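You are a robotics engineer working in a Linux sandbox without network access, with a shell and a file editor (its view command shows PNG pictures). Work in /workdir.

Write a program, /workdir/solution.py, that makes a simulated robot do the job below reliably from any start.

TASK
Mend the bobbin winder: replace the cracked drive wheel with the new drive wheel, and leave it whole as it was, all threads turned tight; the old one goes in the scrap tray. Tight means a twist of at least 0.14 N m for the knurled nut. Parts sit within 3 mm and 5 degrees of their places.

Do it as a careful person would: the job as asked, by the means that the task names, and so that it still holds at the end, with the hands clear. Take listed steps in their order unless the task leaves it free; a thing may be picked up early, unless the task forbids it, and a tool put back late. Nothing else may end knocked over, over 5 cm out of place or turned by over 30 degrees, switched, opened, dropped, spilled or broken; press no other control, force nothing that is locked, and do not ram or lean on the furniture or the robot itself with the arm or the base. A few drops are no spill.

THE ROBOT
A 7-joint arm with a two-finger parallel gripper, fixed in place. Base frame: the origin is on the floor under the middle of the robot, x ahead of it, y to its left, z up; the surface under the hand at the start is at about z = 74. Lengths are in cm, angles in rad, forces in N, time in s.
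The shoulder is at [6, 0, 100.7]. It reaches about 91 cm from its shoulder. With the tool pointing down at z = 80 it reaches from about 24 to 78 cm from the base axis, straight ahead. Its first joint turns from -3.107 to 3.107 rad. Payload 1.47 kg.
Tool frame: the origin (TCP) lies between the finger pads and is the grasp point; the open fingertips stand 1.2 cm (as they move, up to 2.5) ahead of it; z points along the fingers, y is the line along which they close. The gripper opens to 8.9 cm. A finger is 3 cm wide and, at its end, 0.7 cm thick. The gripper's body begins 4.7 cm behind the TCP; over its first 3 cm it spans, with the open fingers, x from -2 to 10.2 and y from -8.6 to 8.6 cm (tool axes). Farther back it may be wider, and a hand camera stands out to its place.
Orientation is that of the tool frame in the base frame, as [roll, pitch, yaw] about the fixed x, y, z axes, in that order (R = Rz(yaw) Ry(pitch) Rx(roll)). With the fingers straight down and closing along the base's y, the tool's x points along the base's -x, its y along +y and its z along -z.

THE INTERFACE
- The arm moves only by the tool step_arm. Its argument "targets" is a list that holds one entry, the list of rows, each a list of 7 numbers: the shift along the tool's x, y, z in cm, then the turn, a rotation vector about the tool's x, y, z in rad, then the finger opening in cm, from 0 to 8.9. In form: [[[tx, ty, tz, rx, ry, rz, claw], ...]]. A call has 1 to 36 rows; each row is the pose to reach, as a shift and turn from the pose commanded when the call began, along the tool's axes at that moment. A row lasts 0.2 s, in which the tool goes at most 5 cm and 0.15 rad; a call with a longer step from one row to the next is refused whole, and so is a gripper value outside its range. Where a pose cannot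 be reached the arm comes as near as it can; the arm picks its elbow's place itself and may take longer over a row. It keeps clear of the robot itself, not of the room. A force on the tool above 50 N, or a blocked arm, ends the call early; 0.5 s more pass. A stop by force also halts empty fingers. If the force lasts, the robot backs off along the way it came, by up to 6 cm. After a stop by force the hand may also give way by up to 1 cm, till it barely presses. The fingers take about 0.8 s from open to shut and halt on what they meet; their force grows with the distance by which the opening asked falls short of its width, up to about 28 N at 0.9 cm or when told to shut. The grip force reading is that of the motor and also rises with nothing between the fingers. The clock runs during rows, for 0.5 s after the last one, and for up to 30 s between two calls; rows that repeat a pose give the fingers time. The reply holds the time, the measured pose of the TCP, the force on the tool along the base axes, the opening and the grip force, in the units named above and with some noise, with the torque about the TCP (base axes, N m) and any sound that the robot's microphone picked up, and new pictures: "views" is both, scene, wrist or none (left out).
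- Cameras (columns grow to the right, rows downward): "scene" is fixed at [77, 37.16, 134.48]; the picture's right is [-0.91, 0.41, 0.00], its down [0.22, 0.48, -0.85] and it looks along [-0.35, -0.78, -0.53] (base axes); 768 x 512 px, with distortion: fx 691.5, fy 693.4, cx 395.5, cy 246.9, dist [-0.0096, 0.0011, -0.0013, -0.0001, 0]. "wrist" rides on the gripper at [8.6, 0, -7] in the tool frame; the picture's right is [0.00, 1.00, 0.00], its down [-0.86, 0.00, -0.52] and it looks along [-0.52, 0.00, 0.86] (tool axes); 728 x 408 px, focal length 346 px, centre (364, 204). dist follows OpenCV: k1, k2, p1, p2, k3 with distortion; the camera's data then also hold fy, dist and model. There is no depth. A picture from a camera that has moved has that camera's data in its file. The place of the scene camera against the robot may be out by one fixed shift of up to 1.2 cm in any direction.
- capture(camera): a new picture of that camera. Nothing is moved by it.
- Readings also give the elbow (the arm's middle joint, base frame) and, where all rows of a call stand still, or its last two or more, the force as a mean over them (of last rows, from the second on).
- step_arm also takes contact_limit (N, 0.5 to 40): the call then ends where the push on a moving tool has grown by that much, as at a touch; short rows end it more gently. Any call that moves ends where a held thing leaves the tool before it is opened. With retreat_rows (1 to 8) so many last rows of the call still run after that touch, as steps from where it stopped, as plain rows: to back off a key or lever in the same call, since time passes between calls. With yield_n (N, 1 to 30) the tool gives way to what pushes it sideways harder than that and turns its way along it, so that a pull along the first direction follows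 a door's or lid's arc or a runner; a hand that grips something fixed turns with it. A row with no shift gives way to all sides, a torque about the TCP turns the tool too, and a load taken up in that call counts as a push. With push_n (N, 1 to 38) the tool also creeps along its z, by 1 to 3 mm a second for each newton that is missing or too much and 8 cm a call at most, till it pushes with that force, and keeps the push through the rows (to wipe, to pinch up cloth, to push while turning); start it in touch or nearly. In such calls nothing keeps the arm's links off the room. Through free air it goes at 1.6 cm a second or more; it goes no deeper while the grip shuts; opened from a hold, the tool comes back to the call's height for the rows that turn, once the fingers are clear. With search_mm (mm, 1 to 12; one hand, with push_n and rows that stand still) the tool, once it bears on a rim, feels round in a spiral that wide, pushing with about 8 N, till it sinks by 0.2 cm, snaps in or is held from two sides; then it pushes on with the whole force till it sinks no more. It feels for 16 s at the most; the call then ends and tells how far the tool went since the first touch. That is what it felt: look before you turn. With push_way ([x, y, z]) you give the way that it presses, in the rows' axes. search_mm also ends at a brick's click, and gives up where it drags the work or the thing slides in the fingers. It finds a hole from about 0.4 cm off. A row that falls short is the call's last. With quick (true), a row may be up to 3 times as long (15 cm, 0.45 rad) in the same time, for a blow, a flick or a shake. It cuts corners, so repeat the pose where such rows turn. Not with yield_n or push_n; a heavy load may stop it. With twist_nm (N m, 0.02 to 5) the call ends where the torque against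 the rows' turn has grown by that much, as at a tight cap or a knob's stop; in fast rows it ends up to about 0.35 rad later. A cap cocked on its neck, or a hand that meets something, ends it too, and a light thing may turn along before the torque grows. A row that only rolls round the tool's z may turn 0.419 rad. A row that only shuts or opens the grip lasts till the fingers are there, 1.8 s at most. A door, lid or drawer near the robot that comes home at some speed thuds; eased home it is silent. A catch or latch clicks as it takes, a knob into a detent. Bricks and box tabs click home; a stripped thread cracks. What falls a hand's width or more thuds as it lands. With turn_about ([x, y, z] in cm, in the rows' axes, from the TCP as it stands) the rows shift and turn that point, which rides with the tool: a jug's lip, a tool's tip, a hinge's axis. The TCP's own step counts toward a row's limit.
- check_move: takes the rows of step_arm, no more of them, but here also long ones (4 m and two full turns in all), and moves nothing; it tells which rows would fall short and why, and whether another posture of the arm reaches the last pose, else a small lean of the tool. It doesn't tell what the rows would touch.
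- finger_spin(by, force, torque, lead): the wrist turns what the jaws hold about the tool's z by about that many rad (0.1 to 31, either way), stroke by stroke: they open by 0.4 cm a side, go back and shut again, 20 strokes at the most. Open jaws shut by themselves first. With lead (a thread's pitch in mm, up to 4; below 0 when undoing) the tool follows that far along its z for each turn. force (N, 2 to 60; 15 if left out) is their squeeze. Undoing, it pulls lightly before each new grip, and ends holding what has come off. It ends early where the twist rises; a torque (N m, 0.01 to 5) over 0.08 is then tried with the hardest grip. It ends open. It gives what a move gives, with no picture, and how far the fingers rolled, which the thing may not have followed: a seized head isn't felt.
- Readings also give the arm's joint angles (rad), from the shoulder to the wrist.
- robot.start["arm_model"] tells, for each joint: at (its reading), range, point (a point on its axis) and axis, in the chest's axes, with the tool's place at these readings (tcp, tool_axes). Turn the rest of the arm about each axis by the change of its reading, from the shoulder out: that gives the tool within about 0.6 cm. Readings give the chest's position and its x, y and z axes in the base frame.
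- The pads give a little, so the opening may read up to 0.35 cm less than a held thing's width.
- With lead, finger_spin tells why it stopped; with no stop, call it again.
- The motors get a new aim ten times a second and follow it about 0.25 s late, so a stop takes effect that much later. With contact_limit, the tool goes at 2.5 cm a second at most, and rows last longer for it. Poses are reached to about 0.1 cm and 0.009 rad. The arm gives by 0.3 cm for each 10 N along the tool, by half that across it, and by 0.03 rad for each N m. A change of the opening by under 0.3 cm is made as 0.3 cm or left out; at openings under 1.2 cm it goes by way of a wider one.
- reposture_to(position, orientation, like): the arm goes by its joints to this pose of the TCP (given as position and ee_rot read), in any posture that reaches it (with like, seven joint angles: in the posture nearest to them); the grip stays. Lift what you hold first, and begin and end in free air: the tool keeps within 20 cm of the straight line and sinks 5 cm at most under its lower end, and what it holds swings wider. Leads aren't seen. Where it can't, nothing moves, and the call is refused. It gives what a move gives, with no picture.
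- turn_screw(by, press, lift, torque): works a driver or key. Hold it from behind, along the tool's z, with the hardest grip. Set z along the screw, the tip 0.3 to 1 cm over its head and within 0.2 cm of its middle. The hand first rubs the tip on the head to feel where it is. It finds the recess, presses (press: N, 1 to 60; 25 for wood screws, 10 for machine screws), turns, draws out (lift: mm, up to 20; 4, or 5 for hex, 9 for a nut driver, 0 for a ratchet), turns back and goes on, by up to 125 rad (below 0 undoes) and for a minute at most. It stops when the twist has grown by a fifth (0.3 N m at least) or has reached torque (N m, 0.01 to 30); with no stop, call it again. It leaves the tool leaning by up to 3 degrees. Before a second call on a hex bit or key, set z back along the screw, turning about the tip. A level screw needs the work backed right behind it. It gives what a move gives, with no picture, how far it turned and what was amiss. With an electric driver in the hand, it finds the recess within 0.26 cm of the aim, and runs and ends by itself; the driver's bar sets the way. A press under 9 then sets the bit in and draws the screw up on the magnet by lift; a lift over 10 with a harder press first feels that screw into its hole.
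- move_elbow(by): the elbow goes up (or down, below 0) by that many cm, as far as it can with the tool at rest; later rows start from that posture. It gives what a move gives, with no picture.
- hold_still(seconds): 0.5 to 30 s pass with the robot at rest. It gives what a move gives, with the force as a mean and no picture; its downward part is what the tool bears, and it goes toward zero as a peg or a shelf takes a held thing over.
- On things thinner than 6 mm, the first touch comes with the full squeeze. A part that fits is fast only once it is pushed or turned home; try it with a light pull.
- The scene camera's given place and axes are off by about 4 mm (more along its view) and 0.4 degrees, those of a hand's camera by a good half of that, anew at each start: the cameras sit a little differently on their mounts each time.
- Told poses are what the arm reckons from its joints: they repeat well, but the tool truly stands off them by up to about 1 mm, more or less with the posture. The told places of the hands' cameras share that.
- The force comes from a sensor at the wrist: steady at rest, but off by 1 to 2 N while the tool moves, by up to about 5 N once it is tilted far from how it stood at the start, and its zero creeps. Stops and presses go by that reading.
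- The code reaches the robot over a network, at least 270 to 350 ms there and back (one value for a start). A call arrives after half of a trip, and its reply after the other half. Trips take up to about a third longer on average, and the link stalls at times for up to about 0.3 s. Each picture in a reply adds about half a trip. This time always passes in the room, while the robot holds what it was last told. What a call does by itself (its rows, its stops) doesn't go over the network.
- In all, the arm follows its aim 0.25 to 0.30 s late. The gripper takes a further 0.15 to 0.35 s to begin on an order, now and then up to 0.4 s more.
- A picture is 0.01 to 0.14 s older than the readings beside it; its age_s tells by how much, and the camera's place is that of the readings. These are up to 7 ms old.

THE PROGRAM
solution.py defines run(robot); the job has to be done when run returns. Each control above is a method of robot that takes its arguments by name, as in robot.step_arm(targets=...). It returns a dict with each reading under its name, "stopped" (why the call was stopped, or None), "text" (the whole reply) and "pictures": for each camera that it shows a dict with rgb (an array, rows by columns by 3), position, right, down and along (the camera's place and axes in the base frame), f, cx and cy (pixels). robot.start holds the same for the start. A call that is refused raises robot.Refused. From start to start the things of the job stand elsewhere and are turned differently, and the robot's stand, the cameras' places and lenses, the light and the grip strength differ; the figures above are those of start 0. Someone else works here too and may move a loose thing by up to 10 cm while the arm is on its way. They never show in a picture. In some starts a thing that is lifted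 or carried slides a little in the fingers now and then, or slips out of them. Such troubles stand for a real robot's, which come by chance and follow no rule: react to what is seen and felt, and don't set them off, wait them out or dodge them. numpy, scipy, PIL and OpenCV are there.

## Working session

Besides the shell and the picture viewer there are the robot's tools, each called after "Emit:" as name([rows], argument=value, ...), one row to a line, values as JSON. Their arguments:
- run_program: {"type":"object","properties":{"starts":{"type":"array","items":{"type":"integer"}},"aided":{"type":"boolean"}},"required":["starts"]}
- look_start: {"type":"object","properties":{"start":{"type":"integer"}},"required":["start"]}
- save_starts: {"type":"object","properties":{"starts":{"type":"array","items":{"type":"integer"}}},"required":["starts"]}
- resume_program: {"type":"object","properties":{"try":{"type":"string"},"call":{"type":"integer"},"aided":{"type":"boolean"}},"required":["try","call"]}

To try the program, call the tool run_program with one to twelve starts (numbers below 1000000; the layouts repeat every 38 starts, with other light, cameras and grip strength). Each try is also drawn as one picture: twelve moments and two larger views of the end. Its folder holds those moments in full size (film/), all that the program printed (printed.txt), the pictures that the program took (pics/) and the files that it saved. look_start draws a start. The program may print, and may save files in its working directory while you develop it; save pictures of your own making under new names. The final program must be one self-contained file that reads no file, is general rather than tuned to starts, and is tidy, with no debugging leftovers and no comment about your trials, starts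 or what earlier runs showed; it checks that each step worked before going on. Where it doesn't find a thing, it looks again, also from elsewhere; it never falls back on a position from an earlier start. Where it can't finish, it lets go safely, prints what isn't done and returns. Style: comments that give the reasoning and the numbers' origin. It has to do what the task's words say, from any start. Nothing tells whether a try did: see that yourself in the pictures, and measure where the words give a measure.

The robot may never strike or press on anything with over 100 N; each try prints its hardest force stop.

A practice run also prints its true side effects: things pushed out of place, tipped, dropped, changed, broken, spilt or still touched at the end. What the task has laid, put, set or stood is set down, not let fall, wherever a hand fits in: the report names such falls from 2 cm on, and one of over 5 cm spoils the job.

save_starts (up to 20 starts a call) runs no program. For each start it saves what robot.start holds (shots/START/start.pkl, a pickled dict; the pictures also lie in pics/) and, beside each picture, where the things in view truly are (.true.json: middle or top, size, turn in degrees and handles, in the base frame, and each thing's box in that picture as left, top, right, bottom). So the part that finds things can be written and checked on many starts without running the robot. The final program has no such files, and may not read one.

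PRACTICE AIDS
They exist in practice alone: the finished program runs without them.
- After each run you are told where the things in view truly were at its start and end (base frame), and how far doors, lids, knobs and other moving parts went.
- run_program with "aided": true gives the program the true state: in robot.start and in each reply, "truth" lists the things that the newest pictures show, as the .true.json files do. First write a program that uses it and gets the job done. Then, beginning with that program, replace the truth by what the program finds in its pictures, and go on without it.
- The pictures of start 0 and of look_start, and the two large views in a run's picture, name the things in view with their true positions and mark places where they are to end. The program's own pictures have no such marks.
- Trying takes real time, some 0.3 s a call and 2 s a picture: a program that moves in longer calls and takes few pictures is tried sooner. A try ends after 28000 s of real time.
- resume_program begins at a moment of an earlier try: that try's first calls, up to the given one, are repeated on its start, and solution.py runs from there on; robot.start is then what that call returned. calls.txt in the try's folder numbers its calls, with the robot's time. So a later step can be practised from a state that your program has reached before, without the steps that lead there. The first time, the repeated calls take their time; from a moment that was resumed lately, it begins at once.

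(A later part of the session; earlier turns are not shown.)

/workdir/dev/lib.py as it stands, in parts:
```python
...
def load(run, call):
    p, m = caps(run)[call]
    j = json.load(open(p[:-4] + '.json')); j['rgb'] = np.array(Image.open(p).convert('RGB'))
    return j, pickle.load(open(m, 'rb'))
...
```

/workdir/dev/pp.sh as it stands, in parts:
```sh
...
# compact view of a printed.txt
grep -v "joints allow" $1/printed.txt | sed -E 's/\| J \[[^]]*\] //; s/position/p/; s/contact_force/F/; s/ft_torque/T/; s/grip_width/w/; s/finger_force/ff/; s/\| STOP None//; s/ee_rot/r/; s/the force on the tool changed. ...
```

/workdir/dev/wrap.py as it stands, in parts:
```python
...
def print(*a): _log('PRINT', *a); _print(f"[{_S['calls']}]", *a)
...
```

View /workdir/runs/032_start259/film.png

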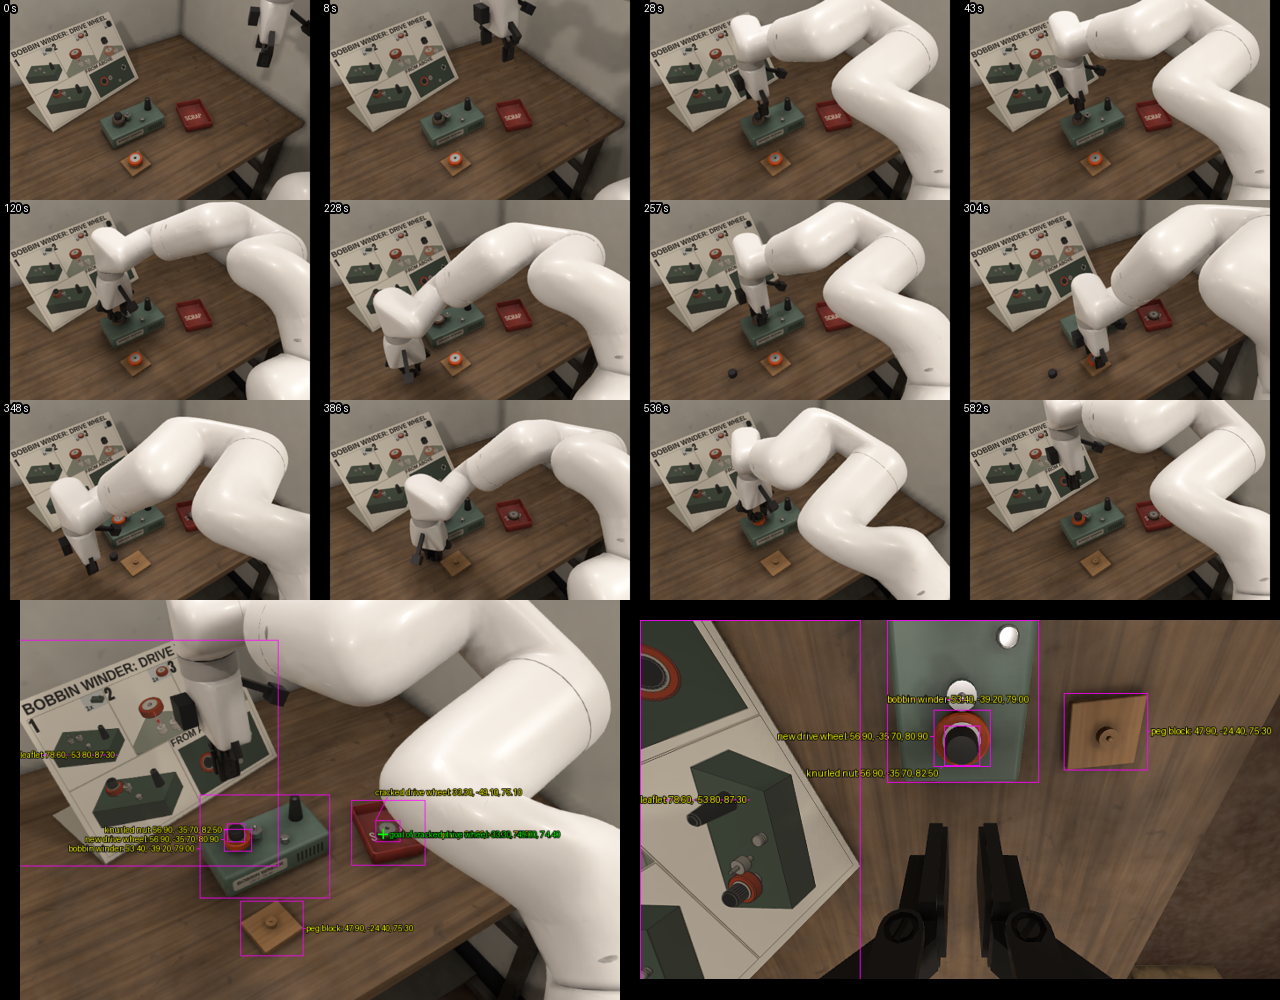

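```bash
cd /workdir/runs/032_start259; ls; cat printed.txt; ls pics | tr '\n' ' '; echo; sed -n 95,150p calls.txt | cut -c1-200
```

```text
calls.txt
film
film.png
pics
printed.txt
solution.py
Setback: the knurled nut is not where it was.
The new wheel is on, the nut is tight and the cracked wheel is in the scrap tray.
000_scene.json 000_scene.png 000_wrist.json 000_wrist.png 001_scene.json 001_scene.png 004_wrist.json 004_wrist.png 009_wrist.json 009_wrist.png 013_wrist.json 013_wrist.png 016_wrist.json 016_wrist.png 022_wrist.json 022_wrist.png 032_wrist.json 032_wrist.png 074_wrist.json 074_wrist.png 078_wrist.json 078_wrist.png 082_wrist.json 082_wrist.png 084_wrist.json 084_wrist.png 094_wrist.json 094_wrist.png 104_wrist.json 104_wrist.png 108_wrist.json 108_wrist.png 112_wrist.json 112_wrist.png 114_wrist.json 114_wrist.png 126_wrist.json 126_wrist.png 128_wrist.json 128_wrist.png 130_wrist.json 130_wrist.png 133_wrist.json 133_wrist.png 138_wrist.json 138_wrist.png 141_wrist.json 141_wrist.png 145_wrist.json 145_wrist.png 148_wrist.json 148_wrist.png 153_wrist.json 153_wrist.png 156_wrist.json 156_wrist.png 162_wrist.json 162_wrist.png 167_wrist.json 167_wrist.png 169_wrist.json 169_wrist.png 181_wrist.json 181_wrist.png 183_wrist.json 183_wrist.png 185_wrist.json 185_wrist.png 
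95 292.4 s step_arm
96 294.3 s step_arm
97 294.6 s capture
98 298.5 s step_arm
99 298.8 s capture
100 300.1 s step_arm
101 301.1 s step_arm
102 302.2 s step_arm
103 304.4 s step_arm
104 307.2 s step_arm
105 309.4 s step_arm
106 310.6 s step_arm
107 312.1 s step_arm
108 313.3 s step_arm
109 314.8 s step_arm
110 315.1 s capture
111 317.2 s step_arm
112 317.5 s capture
113 319.6 s step_arm
114 319.9 s capture
115 327.1 s step_arm
116 327.4 s capture
117 329.4 s step_arm
118 330.9 s step_arm
119 331.9 s step_arm
120 333.8 s step_arm
121 334.1 s capture
122 337.1 s step_arm
123 338.3 s step_arm
124 338.7 s capture
125 340.1 s step_arm
126 341.1 s step_arm
127 342.9 s step_arm
128 343.2 s capture
129 347.8 s step_arm
130 348.2 s capture
131 349.8 s step_arm
132 350.9 s step_arm
133 352.0 s step_arm
134 354.0 s step_arm
135 354.4 s capture
136 357.5 s step_arm
137 359.1 s reposture_to
138 359.5 s capture
139 361.0 s step_arm
140 362.6 s step_arm
141 364.9 s step_arm
142 366.2 s step_arm
143 366.5 s capture
144 367.8 s step_arm
145 371.0 s step_arm
146 372.1 s step_arm
147 374.1 s step_arm
148 374.4 s capture
149 378.9 s step_arm
150 379.2 s capture
```

```bash
cd /workdir; cat > dev/t14.py <<'EOF'
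import sys, glob, json, cv2, numpy as np
sys.path.insert(0,'/workdir')
import solution as S
for d in sys.argv[1:]:
    print(d)
    for f in sorted(glob.glob(d+'/pics/*_wrist.json')):
        j=json.load(open(f))
        n=int(f.split('/')[-1][:3])
        if n<70: continue
        p=np.array(j['position'])
        print(' ',n,np.round(p,1), end=';')
    print()
EOF
python3 dev/t14.py runs/032_start259
python3 - <<'EOF'
import cv2, numpy as np
ims=[]
for n in (133,138,141,145,148,153):
    im=cv2.imread(f'/workdir/runs/032_start259/pics/{n:03d}_wrist.png')
    im=cv2.resize(im,None,fx=0.6,fy=0.6); cv2.putText(im,str(n),(5,20),0,0.7,(0,255,255),2); ims.append(im)
cv2.imwrite('/workdir/dev/m259.png',np.vstack([np.hstack(ims[:3]),np.hstack(ims[3:])]))
EOF
```

```text
runs/032_start259
  74 [ 53.3 -24.2  97. ];  78 [ 50.8 -42.   97. ];  82 [ 50.8 -42.   96.1];  84 [ 50.8 -42.   93.2];  94 [ 26.7 -55.   99.1];  104 [ 27.2 -55.5  97.1];  108 [ 41.1 -30.8  97.1];  112 [ 41.7 -30.7  96.1];  114 [ 41.7 -30.8  89.2];  126 [ 50.8 -41.9  96.1];  128 [ 50.9 -41.9  93.3];  130 [ 50.7 -42.   93.1];  133 [ 50.7 -41.9  90.1];  138 [ 50.9 -41.8  97.2];  141 [ 53.5 -24.2  97.1];  145 [ 53.4 -24.2  96.1];  148 [ 53.4 -24.2  87.3];  153 [ 53.5 -24.1  97.1];  156 [ 38.  -25.1 117.1];  162 [ 49.4 -31.5  97.1];  167 [ 55.4 -16.9  96.1];  169 [ 55.2 -16.8  87.5];  181 [ 50.8 -42.   96.1];  183 [ 50.9 -41.8  93.2];  185 [ 50.9 -41.8  92.1];
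```

View /workdir/dev/m259.png

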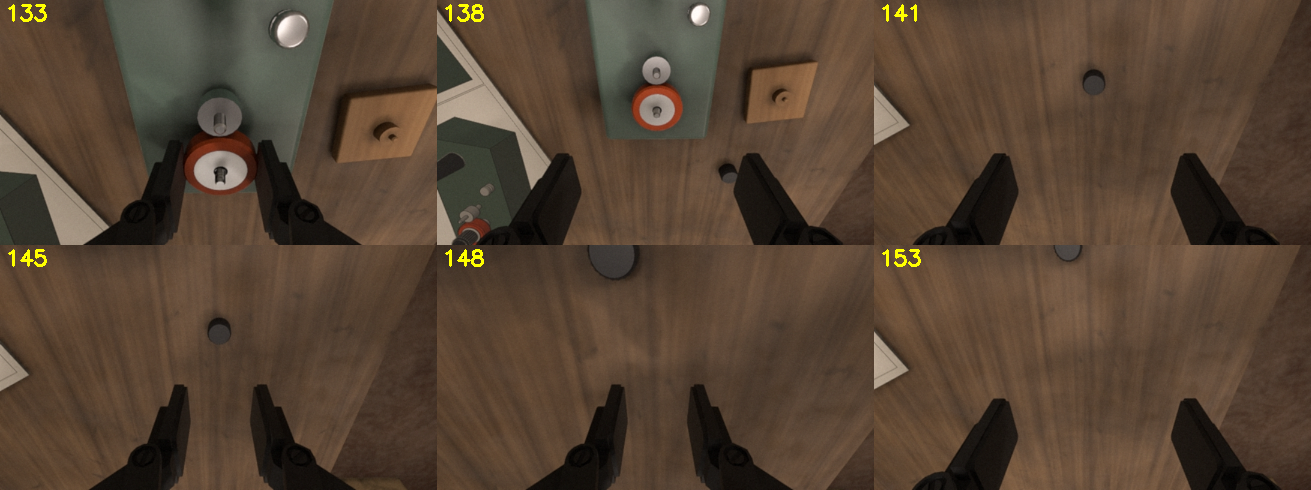

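Emit:
run_program(starts=[260,261,262,263,264,265,266,267,268,269,270,271])

```text
start 260: the program ran to its end; ended at 575 s after 163 calls; force stops 0; side effects: none; picture: runs/033_start260/film.png
truly, at the start (base frame, cm): new drive wheel middle [60.6, -12.3, 76.8], turned -68.0 degrees; knurled nut middle [56.9, -28.6, 82.5], turned -135.0 degrees; cracked drive wheel middle [56.9, -28.6, 80.9], turned -135.0 degrees; winder scrap top [38.5, -48.2, 74.4], turned -131.0 degrees; peg block middle [60.6, -12.3, 75.3], turned -158.0 degrees
truly, at the end (base frame, cm): new drive wheel middle [57.0, -28.6, 80.9], turned -67.0 degrees; knurled nut middle [57.0, -28.6, 82.5], turned -28.0 degrees; cracked drive wheel middle [38.5, -48.3, 75.1], turned -135.0 degrees; winder scrap top [38.5, -48.2, 74.4], turned -131.0 degrees; bobbin winder middle [53.4, -32.1, 79.0], turned -135.0 degrees; peg block middle [60.6, -12.3, 75.3], turned -158.0 degrees; leaflet middle [77.7, -47.5, 87.3], turned -123.0 degrees; scrap tray middle [38.5, -48.2, 75.5], turned -131.0 degrees
The new wheel is on, the nut is tight and the cracked wheel is in the scrap tray.

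start 261: the program ran to its end; ended at 550 s after 159 calls; force stops 0; side effects: none; picture: runs/033_start261/film.png
truly, at the start (base frame, cm): new drive wheel middle [48.3, -24.4, 76.8], turned -33.0 degrees; knurled nut middle [46.3, -39.2, 82.5], turned -135.0 degrees; cracked drive wheel middle [46.3, -39.2, 80.9], turned -135.0 degrees; winder scrap top [23.6, -52.8, 74.4], turned -163.0 degrees; scrap tray middle [23.6, -52.8, 75.5], turned -163.0 degrees; bobbin winder middle [42.8, -42.8, 79.0], turned -135.0 degrees
truly, at the end (base frame, cm): new drive wheel middle [46.3, -39.2, 80.9], turned -30.0 degrees; knurled nut middle [46.3, -39.2, 82.5], turned 7.0 degrees; cracked drive wheel middle [23.5, -52.8, 75.1], turned -135.0 degrees; winder scrap top [23.6, -52.8, 74.4], turned -163.0 degrees; bobbin winder middle [42.8, -42.7, 79.0], turned -135.0 degrees; peg block middle [48.2, -24.3, 75.3], turned -123.0 degrees; scrap tray middle [23.6, -52.8, 75.5], turned -163.0 degrees; leaflet middle [65.3, -65.9, 87.3], turned -127.0 degrees
The new wheel is on, the nut is tight and the cracked wheel is in the scrap tray.

start 262: the program ran to its end; ended at 587 s after 168 calls; force stops 0; side effects: none; picture: runs/033_start262/film.png
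truly, at the start (base frame, cm): new drive wheel middle [72.0, -27.3, 76.8], turned -29.0 degrees; knurled nut middle [60.5, -32.1, 82.5], turned -135.0 degrees; cracked drive wheel middle [60.5, -32.1, 80.9], turned -135.0 degrees; winder scrap top [42.6, -48.4, 74.4], turned -152.0 degrees
truly, at the end (base frame, cm): new drive wheel middle [60.5, -32.1, 80.9], turned 137.0 degrees; knurled nut middle [60.5, -32.1, 82.5], turned -50.0 degrees; cracked drive wheel middle [42.6, -48.4, 75.1], turned -135.0 degrees; winder scrap top [42.6, -48.4, 74.4], turned -152.0 degrees; bobbin winder middle [56.9, -35.7, 79.0], turned -135.0 degrees; peg block middle [72.1, -27.3, 75.3], turned -119.0 degrees; leaflet middle [73.9, -57.4, 87.3], turned -114.0 degrees; scrap tray middle [42.6, -48.4, 75.5], turned -152.0 degrees
The new wheel is on, the nut is tight and the cracked wheel is in the scrap tray.

start 263: the program ran to its end; ended at 626 s after 196 calls; force stops 0; side effects: none; picture: runs/033_start263/film.png
truly, at the start (base frame, cm): new drive wheel middle [69.9, -19.0, 76.8], turned -69.0 degrees; knurled nut middle [56.9, -28.6, 82.5], turned -135.0 degrees; cracked drive wheel middle [56.9, -28.6, 80.9], turned -135.0 degrees; winder scrap top [33.8, -41.1, 74.4], turned -138.0 degrees; scrap tray middle [33.8, -41.1, 75.5], turned -138.0 degrees; bobbin winder middle [53.4, -32.2, 79.0], turned -135.0 degrees
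truly, at the end (base frame, cm): new drive wheel middle [56.9, -28.6, 80.9], turned -67.0 degrees; knurled nut middle [56.9, -28.6, 82.5], turned 168.0 degrees; cracked drive wheel middle [33.7, -41.3, 75.1], turned -135.0 degrees; winder scrap top [33.8, -41.1, 74.4], turned -138.0 degrees; bobbin winder middle [53.4, -32.1, 79.0], turned -135.0 degrees; peg block middle [69.9, -19.0, 75.3], turned -159.0 degrees; leaflet middle [63.2, -56.5, 87.3], turned -129.0 degrees; scrap tray middle [33.8, -41.1, 75.5], turned -138.0 degrees
Setback: the knurled nut is not where it was.
The new wheel is on, the nut is tight and the cracked wheel is in the scrap tray.

start 264: the program ran to its end; ended at 573 s after 171 calls; force stops 0; side effects: none; picture: runs/033_start264/film.png
truly, at the start (base frame, cm): new drive wheel middle [65.6, -24.9, 76.8], turned -54.0 degrees; knurled nut middle [56.9, -35.7, 82.5], turned -135.0 degrees; cracked drive wheel middle [56.9, -35.7, 80.9], turned -135.0 degrees; winder scrap top [34.4, -51.8, 74.4], turned -127.0 degrees; scrap tray middle [34.4, -51.8, 75.5], turned -127.0 degrees; bobbin winder middle [53.4, -39.2, 79.0], turned -135.0 degrees
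truly, at the end (base frame, cm): new drive wheel middle [57.0, -35.7, 80.9], turned -57.0 degrees; knurled nut middle [57.0, -35.7, 82.5], turned -65.0 degrees; cracked drive wheel middle [34.4, -51.9, 75.1], turned -131.0 degrees; winder scrap top [34.4, -51.8, 74.4], turned -127.0 degrees; bobbin winder middle [53.5, -39.2, 79.0], turned -135.0 degrees; peg block middle [65.5, -24.9, 75.3], turned -144.0 degrees; leaflet middle [62.7, -64.6, 87.3], turned -138.0 degrees; scrap tray middle [34.4, -51.8, 75.5], turned -127.0 degrees
Setback: the knurled nut is not where it was.
The new wheel is on, the nut is tight and the cracked wheel is in the scrap tray.

start 265: the program ran to its end; ended at 551 s after 159 calls; force stops 0; side effects: none; picture: runs/033_start265/film.png
truly, at the start (base frame, cm): new drive wheel middle [44.0, -23.0, 76.8], turned -34.0 degrees; knurled nut middle [49.9, -35.7, 82.5], turned -135.0 degrees; cracked drive wheel middle [49.9, -35.7, 80.9], turned -135.0 degrees; winder scrap top [27.2, -50.6, 74.4], turned -139.0 degrees; peg block middle [44.0, -23.0, 75.3], turned -124.0 degrees
truly, at the end (base frame, cm): new drive wheel middle [49.8, -35.7, 80.9], turned -30.0 degrees; knurled nut middle [49.8, -35.7, 82.5], turned -91.0 degrees; cracked drive wheel middle [27.2, -50.7, 75.1], turned -140.0 degrees; winder scrap top [27.2, -50.6, 74.4], turned -139.0 degrees; bobbin winder middle [46.3, -39.2, 79.0], turned -135.0 degrees; peg block middle [44.0, -23.0, 75.3], turned -124.0 degrees; leaflet middle [67.4, -62.1, 87.3], turned -123.0 degrees; scrap tray middle [27.2, -50.6, 75.5], turned -139.0 degrees
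The new wheel is on, the nut is tight and the cracked wheel is in the scrap tray.

start 266: the program ran to its end; ended at 579 s after 176 calls; force stops 0; side effects: none; picture: runs/033_start266/film.png
truly, at the start (base frame, cm): new drive wheel middle [51.3, -13.1, 76.8], turned -73.0 degrees; knurled nut middle [49.9, -28.6, 82.5], turned -135.0 degrees; cracked drive wheel middle [49.9, -28.6, 80.9], turned -135.0 degrees; winder scrap top [32.4, -44.8, 74.4], turned -132.0 degrees; bobbin winder middle [46.3, -32.2, 79.0], turned -135.0 degrees; peg block middle [51.3, -13.1, 75.3], turned -163.0 degrees; scrap tray middle [32.4, -44.8, 75.5], turned -132.0 degrees; leaflet middle [72.1, -46.2, 87.3], turned -150.0 degrees
truly, at the end (base frame, cm): new drive wheel middle [49.9, -28.6, 80.9], turned -74.0 degrees; knurled nut middle [49.9, -28.6, 82.5], turned 30.0 degrees; cracked drive wheel middle [32.4, -44.9, 75.1], turned -135.0 degrees; winder scrap top [32.4, -44.8, 74.4], turned -132.0 degrees; bobbin winder middle [46.3, -32.2, 79.0], turned -135.0 degrees; peg block middle [51.3, -13.1, 75.3], turned -163.0 degrees; leaflet middle [72.1, -46.2, 87.3], turned -150.0 degrees; scrap tray middle [32.4, -44.8, 75.5], turned -132.0 degrees
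Setback: the knurled nut is not where it was.
The new wheel is on, the nut is tight and the cracked wheel is in the scrap tray.

start 267: the program ran to its end; ended at 554 s after 156 calls; force stops 0; side effects: none; picture: runs/033_start267/film.png
truly, at the start (base frame, cm): new drive wheel middle [63.9, -22.9, 76.8], turned -53.0 degrees; knurled nut middle [60.5, -39.2, 82.5], turned -135.0 degrees; cracked drive wheel middle [60.5, -39.2, 80.9], turned -135.0 degrees; winder scrap top [42.3, -59.9, 74.4], turned -110.0 degrees
truly, at the end (base frame, cm): new drive wheel middle [60.5, -39.2, 80.9], turned -53.0 degrees; knurled nut middle [60.5, -39.2, 82.5], turned -76.0 degrees; cracked drive wheel middle [42.4, -59.9, 75.1], turned -135.0 degrees; winder scrap top [42.3, -59.9, 74.4], turned -110.0 degrees; bobbin winder middle [56.9, -42.8, 79.0], turned -135.0 degrees; peg block middle [63.8, -22.9, 75.3], turned -143.0 degrees; leaflet middle [80.6, -55.0, 87.3], turned -129.0 degrees; scrap tray middle [42.3, -59.9, 75.5], turned -110.0 degrees
The new wheel is on, the nut is tight and the cracked wheel is in the scrap tray.

start 268: the program ran to its end; ended at 553 s after 171 calls; force stops 0; side effects: none; picture: runs/033_start268/film.png
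truly, at the start (base frame, cm): new drive wheel middle [51.7, -18.2, 76.8], turned -50.0 degrees; knurled nut middle [53.4, -32.2, 82.5], turned -135.0 degrees; cracked drive wheel middle [53.4, -32.2, 80.9], turned -135.0 degrees; winder scrap top [35.4, -53.2, 74.4], turned -141.0 degrees; bobbin winder middle [49.9, -35.7, 79.0], turned -135.0 degrees; scrap tray middle [35.4, -53.2, 75.5], turned -141.0 degrees; peg block middle [51.7, -18.2, 75.3], turned -140.0 degrees
truly, at the end (base frame, cm): new drive wheel middle [53.4, -32.1, 80.9], turned -50.0 degrees; knurled nut middle [53.4, -32.1, 82.5], turned 41.0 degrees; cracked drive wheel middle [35.4, -53.3, 75.1], turned -135.0 degrees; winder scrap top [35.4, -53.2, 74.4], turned -141.0 degrees; bobbin winder middle [49.8, -35.7, 79.0], turned -135.0 degrees; leaflet middle [67.8, -45.3, 87.3], turned -136.0 degrees; peg block middle [51.7, -18.2, 75.3], turned -140.0 degrees; scrap tray middle [35.4, -53.2, 75.5], turned -141.0 degrees
The new wheel is on, the nut is tight and the cracked wheel is in the scrap tray.

start 269: the program ran to its end; ended at 575 s after 163 calls; force stops 0; side effects: none; picture: runs/033_start269/film.png
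truly, at the start (base frame, cm): new drive wheel middle [60.2, -20.1, 76.8], turned -78.0 degrees; knurled nut middle [49.9, -28.6, 82.5], turned -135.0 degrees; cracked drive wheel middle [49.9, -28.6, 80.9], turned -135.0 degrees; winder scrap top [32.2, -45.9, 74.4], turned -157.0 degrees; bobbin winder middle [46.3, -32.2, 79.0], turned -135.0 degrees; peg block middle [60.2, -20.1, 75.3], turned -168.0 degrees; scrap tray middle [32.2, -45.9, 75.5], turned -157.0 degrees
truly, at the end (base frame, cm): new drive wheel middle [49.8, -28.5, 80.9], turned -78.0 degrees; knurled nut middle [49.8, -28.5, 82.5], turned 37.0 degrees; cracked drive wheel middle [32.1, -45.9, 75.1], turned -135.0 degrees; winder scrap top [32.2, -45.9, 74.4], turned -157.0 degrees; bobbin winder middle [46.3, -32.1, 79.0], turned -135.0 degrees; peg block middle [60.2, -20.1, 75.3], turned -168.0 degrees; leaflet middle [60.6, -55.9, 87.3], turned -150.0 degrees; scrap tray middle [32.2, -45.9, 75.5], turned -157.0 degrees
The new wheel is on, the nut is tight and the cracked wheel is in the scrap tray.

start 270: the program ran to its end; ended at 548 s after 167 calls; force stops 0; side effects: none; picture: runs/033_start270/film.png
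truly, at the start (base frame, cm): new drive wheel middle [45.5, -15.5, 76.8], turned -70.0 degrees; knurled nut middle [53.4, -25.1, 82.5], turned -135.0 degrees; cracked drive wheel middle [53.4, -25.1, 80.9], turned -135.0 degrees; winder scrap top [41.5, -49.0, 74.4], turned -105.0 degrees; bobbin winder middle [49.9, -28.6, 79.0], turned -135.0 degrees; scrap tray middle [41.5, -49.0, 75.5], turned -105.0 degrees; peg block middle [45.5, -15.5, 75.3], turned -160.0 degrees
truly, at the end (base frame, cm): new drive wheel middle [53.4, -25.1, 80.9], turned -70.0 degrees; knurled nut middle [53.4, -25.1, 82.5], turned 63.0 degrees; cracked drive wheel middle [41.6, -49.1, 75.1], turned -135.0 degrees; winder scrap top [41.5, -49.0, 74.4], turned -105.0 degrees; bobbin winder middle [49.8, -28.6, 79.0], turned -135.0 degrees; peg block middle [45.5, -15.5, 75.3], turned -160.0 degrees; leaflet middle [73.3, -36.3, 87.3], turned -138.0 degrees; scrap tray middle [41.5, -49.0, 75.5], turned -105.0 degrees
The new wheel is on, the nut is tight and the cracked wheel is in the scrap tray.

start 271: the program ran to its end; ended at 557 s after 167 calls; force stops 0; side effects: none; picture: runs/033_start271/film.png
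truly, at the start (base frame, cm): new drive wheel middle [51.4, -27.4, 76.8], turned -48.0 degrees; knurled nut middle [49.9, -42.8, 82.5], turned -135.0 degrees; cracked drive wheel middle [49.9, -42.8, 80.9], turned -135.0 degrees; winder scrap top [30.0, -61.5, 74.4], turned -124.0 degrees; bobbin winder middle [46.3, -46.3, 79.0], turned -135.0 degrees; peg block middle [51.4, -27.4, 75.3], turned -138.0 degrees; scrap tray middle [30.0, -61.5, 75.5], turned -124.0 degrees; leaflet middle [59.8, -62.3, 87.3], turned -130.0 degrees
truly, at the end (base frame, cm): new drive wheel middle [49.9, -42.8, 80.9], turned -51.0 degrees; knurled nut middle [49.9, -42.7, 82.5], turned -72.0 degrees; cracked drive wheel middle [30.1, -61.7, 75.1], turned -142.0 degrees; winder scrap top [30.0, -61.5, 74.4], turned -124.0 degrees; bobbin winder middle [46.3, -46.3, 79.0], turned -135.0 degrees; leaflet middle [59.8, -62.3, 87.3], turned -130.0 degrees; peg block middle [51.3, -27.4, 75.3], turned -138.0 degrees; scrap tray middle [30.0, -61.5, 75.5], turned -124.0 degrees
The new wheel is on, the nut is tight and the cracked wheel is in the scrap tray.
```

Emit:
run_program(starts=[272,273,274,275,276,277,278,279,280,281,282,283])

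```text
start 272: the program ran to its end; ended at 563 s after 166 calls; force stops 0; side effects: none; picture: runs/034_start272/film.png
truly, at the start (base frame, cm): new drive wheel middle [62.5, -11.7, 76.8], turned -43.0 degrees; knurled nut middle [56.9, -28.6, 82.5], turned -135.0 degrees; cracked drive wheel middle [56.9, -28.6, 80.9], turned -135.0 degrees; winder scrap top [39.3, -49.6, 74.4], turned -129.0 degrees; scrap tray middle [39.3, -49.6, 75.5], turned -129.0 degrees; bobbin winder middle [53.4, -32.2, 79.0], turned -135.0 degrees
truly, at the end (base frame, cm): new drive wheel middle [57.0, -28.6, 80.9], turned -43.0 degrees; knurled nut middle [56.9, -28.6, 82.5], turned 51.0 degrees; cracked drive wheel middle [39.2, -49.6, 75.1], turned -135.0 degrees; winder scrap top [39.3, -49.6, 74.4], turned -129.0 degrees; bobbin winder middle [53.4, -32.1, 79.0], turned -135.0 degrees; peg block middle [62.5, -11.7, 75.3], turned -133.0 degrees; leaflet middle [73.2, -53.8, 87.3], turned -133.0 degrees; scrap tray middle [39.3, -49.6, 75.5], turned -129.0 degrees
The new wheel is on, the nut is tight and the cracked wheel is in the scrap tray.

start 273: the program ran to its end; ended at 538 s after 159 calls; force stops 0; side effects: none; picture: runs/034_start273/film.png
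truly, at the start (base frame, cm): new drive wheel middle [58.5, -20.0, 76.8], turned -9.0 degrees; knurled nut middle [49.9, -28.6, 82.5], turned -135.0 degrees; cracked drive wheel middle [49.9, -28.6, 80.9], turned -135.0 degrees; winder scrap top [34.6, -49.1, 74.4], turned -138.0 degrees; bobbin winder middle [46.3, -32.2, 79.0], turned -135.0 degrees; scrap tray middle [34.6, -49.1, 75.5], turned -138.0 degrees
truly, at the end (base frame, cm): new drive wheel middle [49.9, -28.6, 80.9], turned -4.0 degrees; knurled nut middle [49.9, -28.6, 82.5], turned 47.0 degrees; cracked drive wheel middle [34.7, -49.2, 75.1], turned -135.0 degrees; winder scrap top [34.6, -49.1, 74.4], turned -138.0 degrees; bobbin winder middle [46.3, -32.1, 79.0], turned -135.0 degrees; peg block middle [58.6, -20.0, 75.3], turned -99.0 degrees; scrap tray middle [34.6, -49.1, 75.5], turned -138.0 degrees; leaflet middle [56.6, -61.4, 87.3], turned -129.0 degrees
The new wheel is on, the nut is tight and the cracked wheel is in the scrap tray.

start 274: the program ran to its end; ended at 581 s after 166 calls; force stops 0; side effects: none; picture: runs/034_start274/film.png
truly, at the start (base frame, cm): new drive wheel middle [71.9, -19.9, 76.8], turned -71.0 degrees; knurled nut middle [64.0, -28.6, 82.5], turned -135.0 degrees; cracked drive wheel middle [64.0, -28.6, 80.9], turned -135.0 degrees; winder scrap top [49.5, -50.9, 74.4], turned -146.0 degrees; scrap tray middle [49.5, -50.9, 75.5], turned -146.0 degrees
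truly, at the end (base frame, cm): new drive wheel middle [64.0, -28.6, 80.9], turned -71.0 degrees; knurled nut middle [64.0, -28.6, 82.5], turned -72.0 degrees; cracked drive wheel middle [49.5, -51.0, 75.1], turned -135.0 degrees; bobbin winder middle [60.5, -32.1, 79.0], turned -135.0 degrees; peg block middle [71.9, -20.0, 75.3], turned -161.0 degrees; leaflet middle [87.1, -42.2, 87.3], turned -153.0 degrees; scrap tray middle [49.5, -50.9, 75.5], turned -146.0 degrees
The new wheel is on, the nut is tight and the cracked wheel is in the scrap tray.

start 275: the program ran to its end; ended at 557 s after 162 calls; force stops 0; side effects: none; picture: runs/034_start275/film.png
truly, at the start (base frame, cm): new drive wheel middle [52.5, -31.4, 76.8], turned -51.0 degrees; knurled nut middle [60.5, -39.2, 82.5], turned -135.0 degrees; cracked drive wheel middle [60.5, -39.2, 80.9], turned -135.0 degrees; winder scrap top [42.6, -58.1, 74.4], turned -137.0 degrees; scrap tray middle [42.6, -58.1, 75.5], turned -137.0 degrees
truly, at the end (base frame, cm): new drive wheel middle [60.4, -39.2, 80.9], turned -55.0 degrees; knurled nut middle [60.5, -39.2, 82.5], turned -60.0 degrees; cracked drive wheel middle [42.7, -58.2, 75.1], turned -130.0 degrees; winder scrap top [42.6, -58.1, 74.4], turned -137.0 degrees; bobbin winder middle [56.9, -42.7, 79.0], turned -135.0 degrees; peg block middle [52.5, -31.4, 75.3], turned -141.0 degrees; leaflet middle [67.8, -69.9, 87.3], turned -156.0 degrees; scrap tray middle [42.6, -58.1, 75.5], turned -137.0 degrees
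The new wheel is on, the nut is tight and the cracked wheel is in the scrap tray.

start 276: the program ran to its end; ended at 592 s after 174 calls; force stops 0; side effects: none; picture: runs/034_start276/film.png
truly, at the start (base frame, cm): new drive wheel middle [67.7, -20.3, 76.8], turned -38.0 degrees; knurled nut middle [56.9, -28.6, 82.5], turned -135.0 degrees; cracked drive wheel middle [56.9, -28.6, 80.9], turned -135.0 degrees; winder scrap top [44.0, -50.3, 74.4], turned -130.0 degrees; scrap tray middle [44.0, -50.3, 75.5], turned -130.0 degrees; bobbin winder middle [53.4, -32.2, 79.0], turned -135.0 degrees
truly, at the end (base frame, cm): new drive wheel middle [56.9, -28.6, 80.9], turned -39.0 degrees; knurled nut middle [56.9, -28.6, 82.5], turned -24.0 degrees; cracked drive wheel middle [44.0, -50.3, 75.1], turned -128.0 degrees; winder scrap top [44.0, -50.3, 74.4], turned -130.0 degrees; bobbin winder middle [53.4, -32.2, 79.0], turned -135.0 degrees; peg block middle [67.7, -20.3, 75.3], turned -128.0 degrees; scrap tray middle [44.0, -50.3, 75.5], turned -130.0 degrees; leaflet middle [69.5, -60.2, 87.3], turned -122.0 degrees
The new wheel is on, the nut is tight and the cracked wheel is in the scrap tray.

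start 277: the program ran to its end; ended at 565 s after 162 calls; force stops 0; side effects: none; picture: runs/034_start277/film.png
truly, at the start (base frame, cm): new drive wheel middle [55.6, -16.8, 76.8], turned -64.0 degrees; knurled nut middle [49.9, -28.6, 82.5], turned -135.0 degrees; cracked drive wheel middle [49.9, -28.6, 80.9], turned -135.0 degrees; winder scrap top [36.8, -52.8, 74.4], turned -141.0 degrees; peg block middle [55.6, -16.8, 75.3], turned -154.0 degrees
truly, at the end (base frame, cm): new drive wheel middle [49.9, -28.6, 80.9], turned -63.0 degrees; knurled nut middle [49.8, -28.6, 82.5], turned 46.0 degrees; cracked drive wheel middle [36.6, -52.9, 75.1], turned -135.0 degrees; winder scrap top [36.8, -52.8, 74.4], turned -141.0 degrees; bobbin winder middle [46.3, -32.1, 79.0], turned -135.0 degrees; peg block middle [55.6, -16.8, 75.3], turned -154.0 degrees; leaflet middle [72.5, -41.0, 87.3], turned -156.0 degrees; scrap tray middle [36.8, -52.8, 75.5], turned -141.0 degrees
The new wheel is on, the nut is tight and the cracked wheel is in the scrap tray.

start 278: the program ran to its end; ended at 547 s after 157 calls; force stops 0; side effects: none; picture: runs/034_start278/film.png
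truly, at the start (base frame, cm): new drive wheel middle [67.6, -20.4, 76.8], turned -66.0 degrees; knurled nut middle [64.0, -35.7, 82.5], turned -135.0 degrees; cracked drive wheel middle [64.0, -35.7, 80.9], turned -135.0 degrees; winder scrap top [41.0, -49.7, 74.4], turned -154.0 degrees; peg block middle [67.6, -20.4, 75.3], turned -156.0 degrees
truly, at the end (base frame, cm): new drive wheel middle [64.0, -35.7, 80.9], turned -65.0 degrees; knurled nut middle [64.0, -35.7, 82.5], turned -63.0 degrees; cracked drive wheel middle [40.9, -49.9, 75.1], turned -135.0 degrees; winder scrap top [41.0, -49.7, 74.4], turned -154.0 degrees; bobbin winder middle [60.5, -39.2, 79.0], turned -135.0 degrees; peg block middle [67.6, -20.4, 75.3], turned -156.0 degrees; leaflet middle [83.1, -53.5, 87.3], turned -141.0 degrees; scrap tray middle [41.0, -49.7, 75.5], turned -154.0 degrees
The new wheel is on, the nut is tight and the cracked wheel is in the scrap tray.

start 279: the program ran to its end; ended at 544 s after 166 calls; force stops 0; side effects: none; picture: runs/034_start279/film.png
truly, at the start (base frame, cm): new drive wheel middle [62.1, -24.7, 76.8], turned -50.0 degrees; knurled nut middle [53.4, -39.2, 82.5], turned -135.0 degrees; cracked drive wheel middle [53.4, -39.2, 80.9], turned -135.0 degrees; winder scrap top [33.7, -52.1, 74.4], turned -147.0 degrees; scrap tray middle [33.7, -52.1, 75.5], turned -147.0 degrees; bobbin winder middle [49.9, -42.8, 79.0], turned -135.0 degrees
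truly, at the end (base frame, cm): new drive wheel middle [53.4, -39.2, 80.9], turned -50.0 degrees; knurled nut middle [53.4, -39.2, 82.5], turned -62.0 degrees; cracked drive wheel middle [33.7, -52.2, 75.1], turned -140.0 degrees; winder scrap top [33.7, -52.1, 74.4], turned -147.0 degrees; bobbin winder middle [49.9, -42.7, 79.0], turned -135.0 degrees; peg block middle [62.1, -24.6, 75.3], turned -140.0 degrees; scrap tray middle [33.7, -52.1, 75.5], turned -147.0 degrees; leaflet middle [63.2, -70.6, 87.3], turned -149.0 degrees
The new wheel is on, the nut is tight and the cracked wheel is in the scrap tray.

start 280: the program ran to its end; ended at 548 s after 166 calls; force stops 0; side effects: none; picture: runs/034_start280/film.png
truly, at the start (base frame, cm): new drive wheel middle [62.6, -23.7, 76.8], turned -71.0 degrees; knurled nut middle [53.4, -32.2, 82.5], turned -135.0 degrees; cracked drive wheel middle [53.4, -32.2, 80.9], turned -135.0 degrees; winder scrap top [34.4, -49.8, 74.4], turned -152.0 degrees; scrap tray middle [34.4, -49.8, 75.5], turned -152.0 degrees; bobbin winder middle [49.9, -35.7, 79.0], turned -135.0 degrees
truly, at the end (base frame, cm): new drive wheel middle [53.4, -32.1, 80.9], turned -70.0 degrees; knurled nut middle [53.4, -32.1, 82.5], turned 47.0 degrees; cracked drive wheel middle [34.4, -49.8, 75.1], turned -135.0 degrees; winder scrap top [34.5, -49.8, 74.4], turned -152.0 degrees; bobbin winder middle [49.8, -35.6, 79.0], turned -135.0 degrees; peg block middle [62.5, -23.6, 75.3], turned -161.0 degrees; leaflet middle [72.4, -56.2, 87.3], turned -153.0 degrees; scrap tray middle [34.5, -49.8, 75.5], turned -152.0 degrees
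The new wheel is on, the nut is tight and the cracked wheel is in the scrap tray.

start 281: the program ran to its end; ended at 585 s after 165 calls; force stops 0; side effects: none; picture: runs/034_start281/film.png
truly, at the start (base frame, cm): new drive wheel middle [52.1, -30.8, 76.8], turned -63.0 degrees; knurled nut middle [56.9, -42.8, 82.5], turned -135.0 degrees; cracked drive wheel middle [56.9, -42.8, 80.9], turned -135.0 degrees; winder scrap top [34.6, -59.0, 74.4], turned -138.0 degrees; peg block middle [52.1, -30.8, 75.3], turned -153.0 degrees; bobbin winder middle [53.4, -46.3, 79.0], turned -135.0 degrees
truly, at the end (base frame, cm): new drive wheel middle [56.9, -42.7, 80.9], turned -63.0 degrees; knurled nut middle [56.9, -42.7, 82.5], turned -118.0 degrees; cracked drive wheel middle [34.6, -59.0, 75.1], turned -135.0 degrees; winder scrap top [34.6, -59.0, 74.4], turned -138.0 degrees; bobbin winder middle [53.4, -46.3, 79.0], turned -135.0 degrees; peg block middle [52.1, -30.8, 75.3], turned -153.0 degrees; leaflet middle [79.0, -54.8, 87.3], turned -126.0 degrees; scrap tray middle [34.6, -59.0, 75.5], turned -138.0 degrees
The new wheel is on, the nut is tight and the cracked wheel is in the scrap tray.

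start 282: the program ran to its end; ended at 556 s after 174 calls; force stops 0; side effects: none; picture: runs/034_start282/film.png
truly, at the start (base frame, cm): new drive wheel middle [66.3, -29.8, 76.8], turned -35.0 degrees; knurled nut middle [60.5, -39.2, 82.5], turned -135.0 degrees; cracked drive wheel middle [60.5, -39.2, 80.9], turned -135.0 degrees; winder scrap top [41.3, -52.5, 74.4], turned -133.0 degrees; scrap tray middle [41.3, -52.5, 75.5], turned -133.0 degrees; bobbin winder middle [56.9, -42.8, 79.0], turned -135.0 degrees
truly, at the end (base frame, cm): new drive wheel middle [60.4, -39.2, 80.9], turned -36.0 degrees; knurled nut middle [60.5, -39.2, 82.5], turned -75.0 degrees; cracked drive wheel middle [41.2, -52.5, 75.1], turned -135.0 degrees; winder scrap top [41.3, -52.5, 74.4], turned -133.0 degrees; bobbin winder middle [56.9, -42.8, 79.0], turned -135.0 degrees; peg block middle [66.3, -29.8, 75.3], turned -125.0 degrees; leaflet middle [68.0, -64.6, 87.3], turned -122.0 degrees; scrap tray middle [41.3, -52.5, 75.5], turned -133.0 degrees
The new wheel is on, the nut is tight and the cracked wheel is in the scrap tray.

start 283: the program ran to its end; ended at 596 s after 179 calls; force stops 0; side effects: none; picture: runs/034_start283/film.png
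truly, at the start (base frame, cm): new drive wheel middle [48.3, -33.1, 76.8], turned -68.0 degrees; knurled nut middle [56.9, -42.8, 82.5], turned -135.0 degrees; cracked drive wheel middle [56.9, -42.8, 80.9], turned -135.0 degrees; winder scrap top [37.5, -56.2, 74.4], turned -143.0 degrees; peg block middle [48.3, -33.1, 75.3], turned -158.0 degrees; bobbin winder middle [53.4, -46.3, 79.0], turned -135.0 degrees
truly, at the end (base frame, cm): new drive wheel middle [56.8, -42.7, 80.9], turned -68.0 degrees; knurled nut middle [56.9, -42.7, 82.5], turned -122.0 degrees; cracked drive wheel middle [37.5, -56.4, 75.1], turned -135.0 degrees; winder scrap top [37.5, -56.2, 74.4], turned -143.0 degrees; bobbin winder middle [53.4, -46.3, 79.0], turned -135.0 degrees; peg block middle [48.4, -33.2, 75.3], turned -158.0 degrees; leaflet middle [77.4, -52.7, 87.3], turned -126.0 degrees; scrap tray middle [37.5, -56.2, 75.5], turned -143.0 degrees
Setback: the knurled nut is not where it was.
The new wheel is on, the nut is tight and the cracked wheel is in the scrap tray.
```

Emit:
run_program(starts=[284,285])

```text
start 284: the program ran to its end; ended at 544 s after 164 calls; force stops 0; side effects: none; picture: runs/035_start284/film.png
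truly, at the start (base frame, cm): new drive wheel middle [48.8, -14.4, 76.8], turned -46.0 degrees; knurled nut middle [49.9, -28.6, 82.5], turned -135.0 degrees; cracked drive wheel middle [49.9, -28.6, 80.9], turned -135.0 degrees; winder scrap top [29.3, -43.4, 74.4], turned -153.0 degrees; bobbin winder middle [46.3, -32.2, 79.0], turned -135.0 degrees; scrap tray middle [29.3, -43.4, 75.5], turned -153.0 degrees; peg block middle [48.8, -14.4, 75.3], turned -136.0 degrees; leaflet middle [58.5, -57.9, 87.3], turned -129.0 degrees
truly, at the end (base frame, cm): new drive wheel middle [49.8, -28.6, 80.9], turned -46.0 degrees; knurled nut middle [49.8, -28.6, 82.5], turned -26.0 degrees; cracked drive wheel middle [29.2, -43.5, 75.1], turned -135.0 degrees; winder scrap top [29.3, -43.4, 74.4], turned -153.0 degrees; bobbin winder middle [46.3, -32.1, 79.0], turned -135.0 degrees; peg block middle [48.7, -14.3, 75.3], turned -136.0 degrees; leaflet middle [58.5, -57.9, 87.3], turned -129.0 degrees; scrap tray middle [29.3, -43.4, 75.5], turned -153.0 degrees
The new wheel is on, the nut is tight and the cracked wheel is in the scrap tray.

start 285: the program ran to its end; ended at 539 s after 160 calls; force stops 0; side effects: none; picture: runs/035_start285/film.png
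truly, at the start (base frame, cm): new drive wheel middle [59.4, -6.9, 76.8], turned -26.0 degrees; knurled nut middle [60.5, -25.1, 82.5], turned -135.0 degrees; cracked drive wheel middle [60.5, -25.1, 80.9], turned -135.0 degrees; winder scrap top [40.2, -38.4, 74.4], turned -159.0 degrees; scrap tray middle [40.2, -38.4, 75.5], turned -159.0 degrees
truly, at the end (base frame, cm): new drive wheel middle [60.5, -25.1, 80.9], turned -27.0 degrees; knurled nut middle [60.5, -25.1, 82.5], turned -20.0 degrees; cracked drive wheel middle [40.2, -38.4, 75.1], turned -135.0 degrees; winder scrap top [40.2, -38.4, 74.4], turned -159.0 degrees; bobbin winder middle [56.9, -28.6, 79.0], turned -135.0 degrees; peg block middle [59.4, -6.8, 75.3], turned -116.0 degrees; scrap tray middle [40.2, -38.4, 75.5], turned -159.0 degrees; leaflet middle [79.1, -49.5, 87.3], turned -135.0 degrees
The new wheel is on, the nut is tight and the cracked wheel is in the scrap tray.
```

```bash
cd /workdir; cmp solution.py runs/035_start285/solution.py && cmp solution.py runs/032_start248/solution.py && echo same; grep -H Setback runs/03[2-5]_start*/printed.txt | sed 's/runs\///; s/\/printed.txt//'
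python3 - <<'EOF'
import glob, json, cv2, numpy as np
rows=[]
for d in ['032_start248','032_start255','032_start257','033_start263','033_start264','033_start266','034_start283']:
    fs=sorted(glob.glob(f'/workdir/runs/{d}/pics/*_wrist.json'))
    P=[np.array(json.load(open(f))['position']) for f in fs]
    # first low look over the table after the wheel work: the low look at the parked nut
    idx=[i for i in range(len(fs)) if int(fs[i].split('/')[-1][:3])>115 and P[i][2]<88.5]
    i=idx[0]
    ims=[]
    for k in (i-1,i,i+1):
        im=cv2.resize(cv2.imread(fs[k].replace('.json','.png')),None,fx=0.4,fy=0.4)
        cv2.putText(im,d[-3:]+' '+fs[k].split('/')[-1][:3]+' z%.0f'%P[k][2],(5,15),0,0.5,(0,255,255),1); ims.append(im)
    rows.append(np.hstack(ims))
rows.append(np.zeros_like(rows[0]))
cv2.imwrite('/workdir/dev/mset.png',np.hstack([np.vstack(rows[:4]),np.vstack(rows[4:])]))
EOF
```

```text
same
032_start248:Setback: the knurled nut is not where it was.
032_start250:Setback: the knurled nut slipped out of the fingers.
032_start255:Setback: the knurled nut is not where it was.
032_start257:Setback: the knurled nut is not where it was.
032_start259:Setback: the knurled nut is not where it was.
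033_start263:Setback: the knurled nut is not where it was.
033_start264:Setback: the knurled nut is not where it was.
033_start266:Setback: the knurled nut is not where it was.
034_start283:Setback: the knurled nut is not where it was.
```

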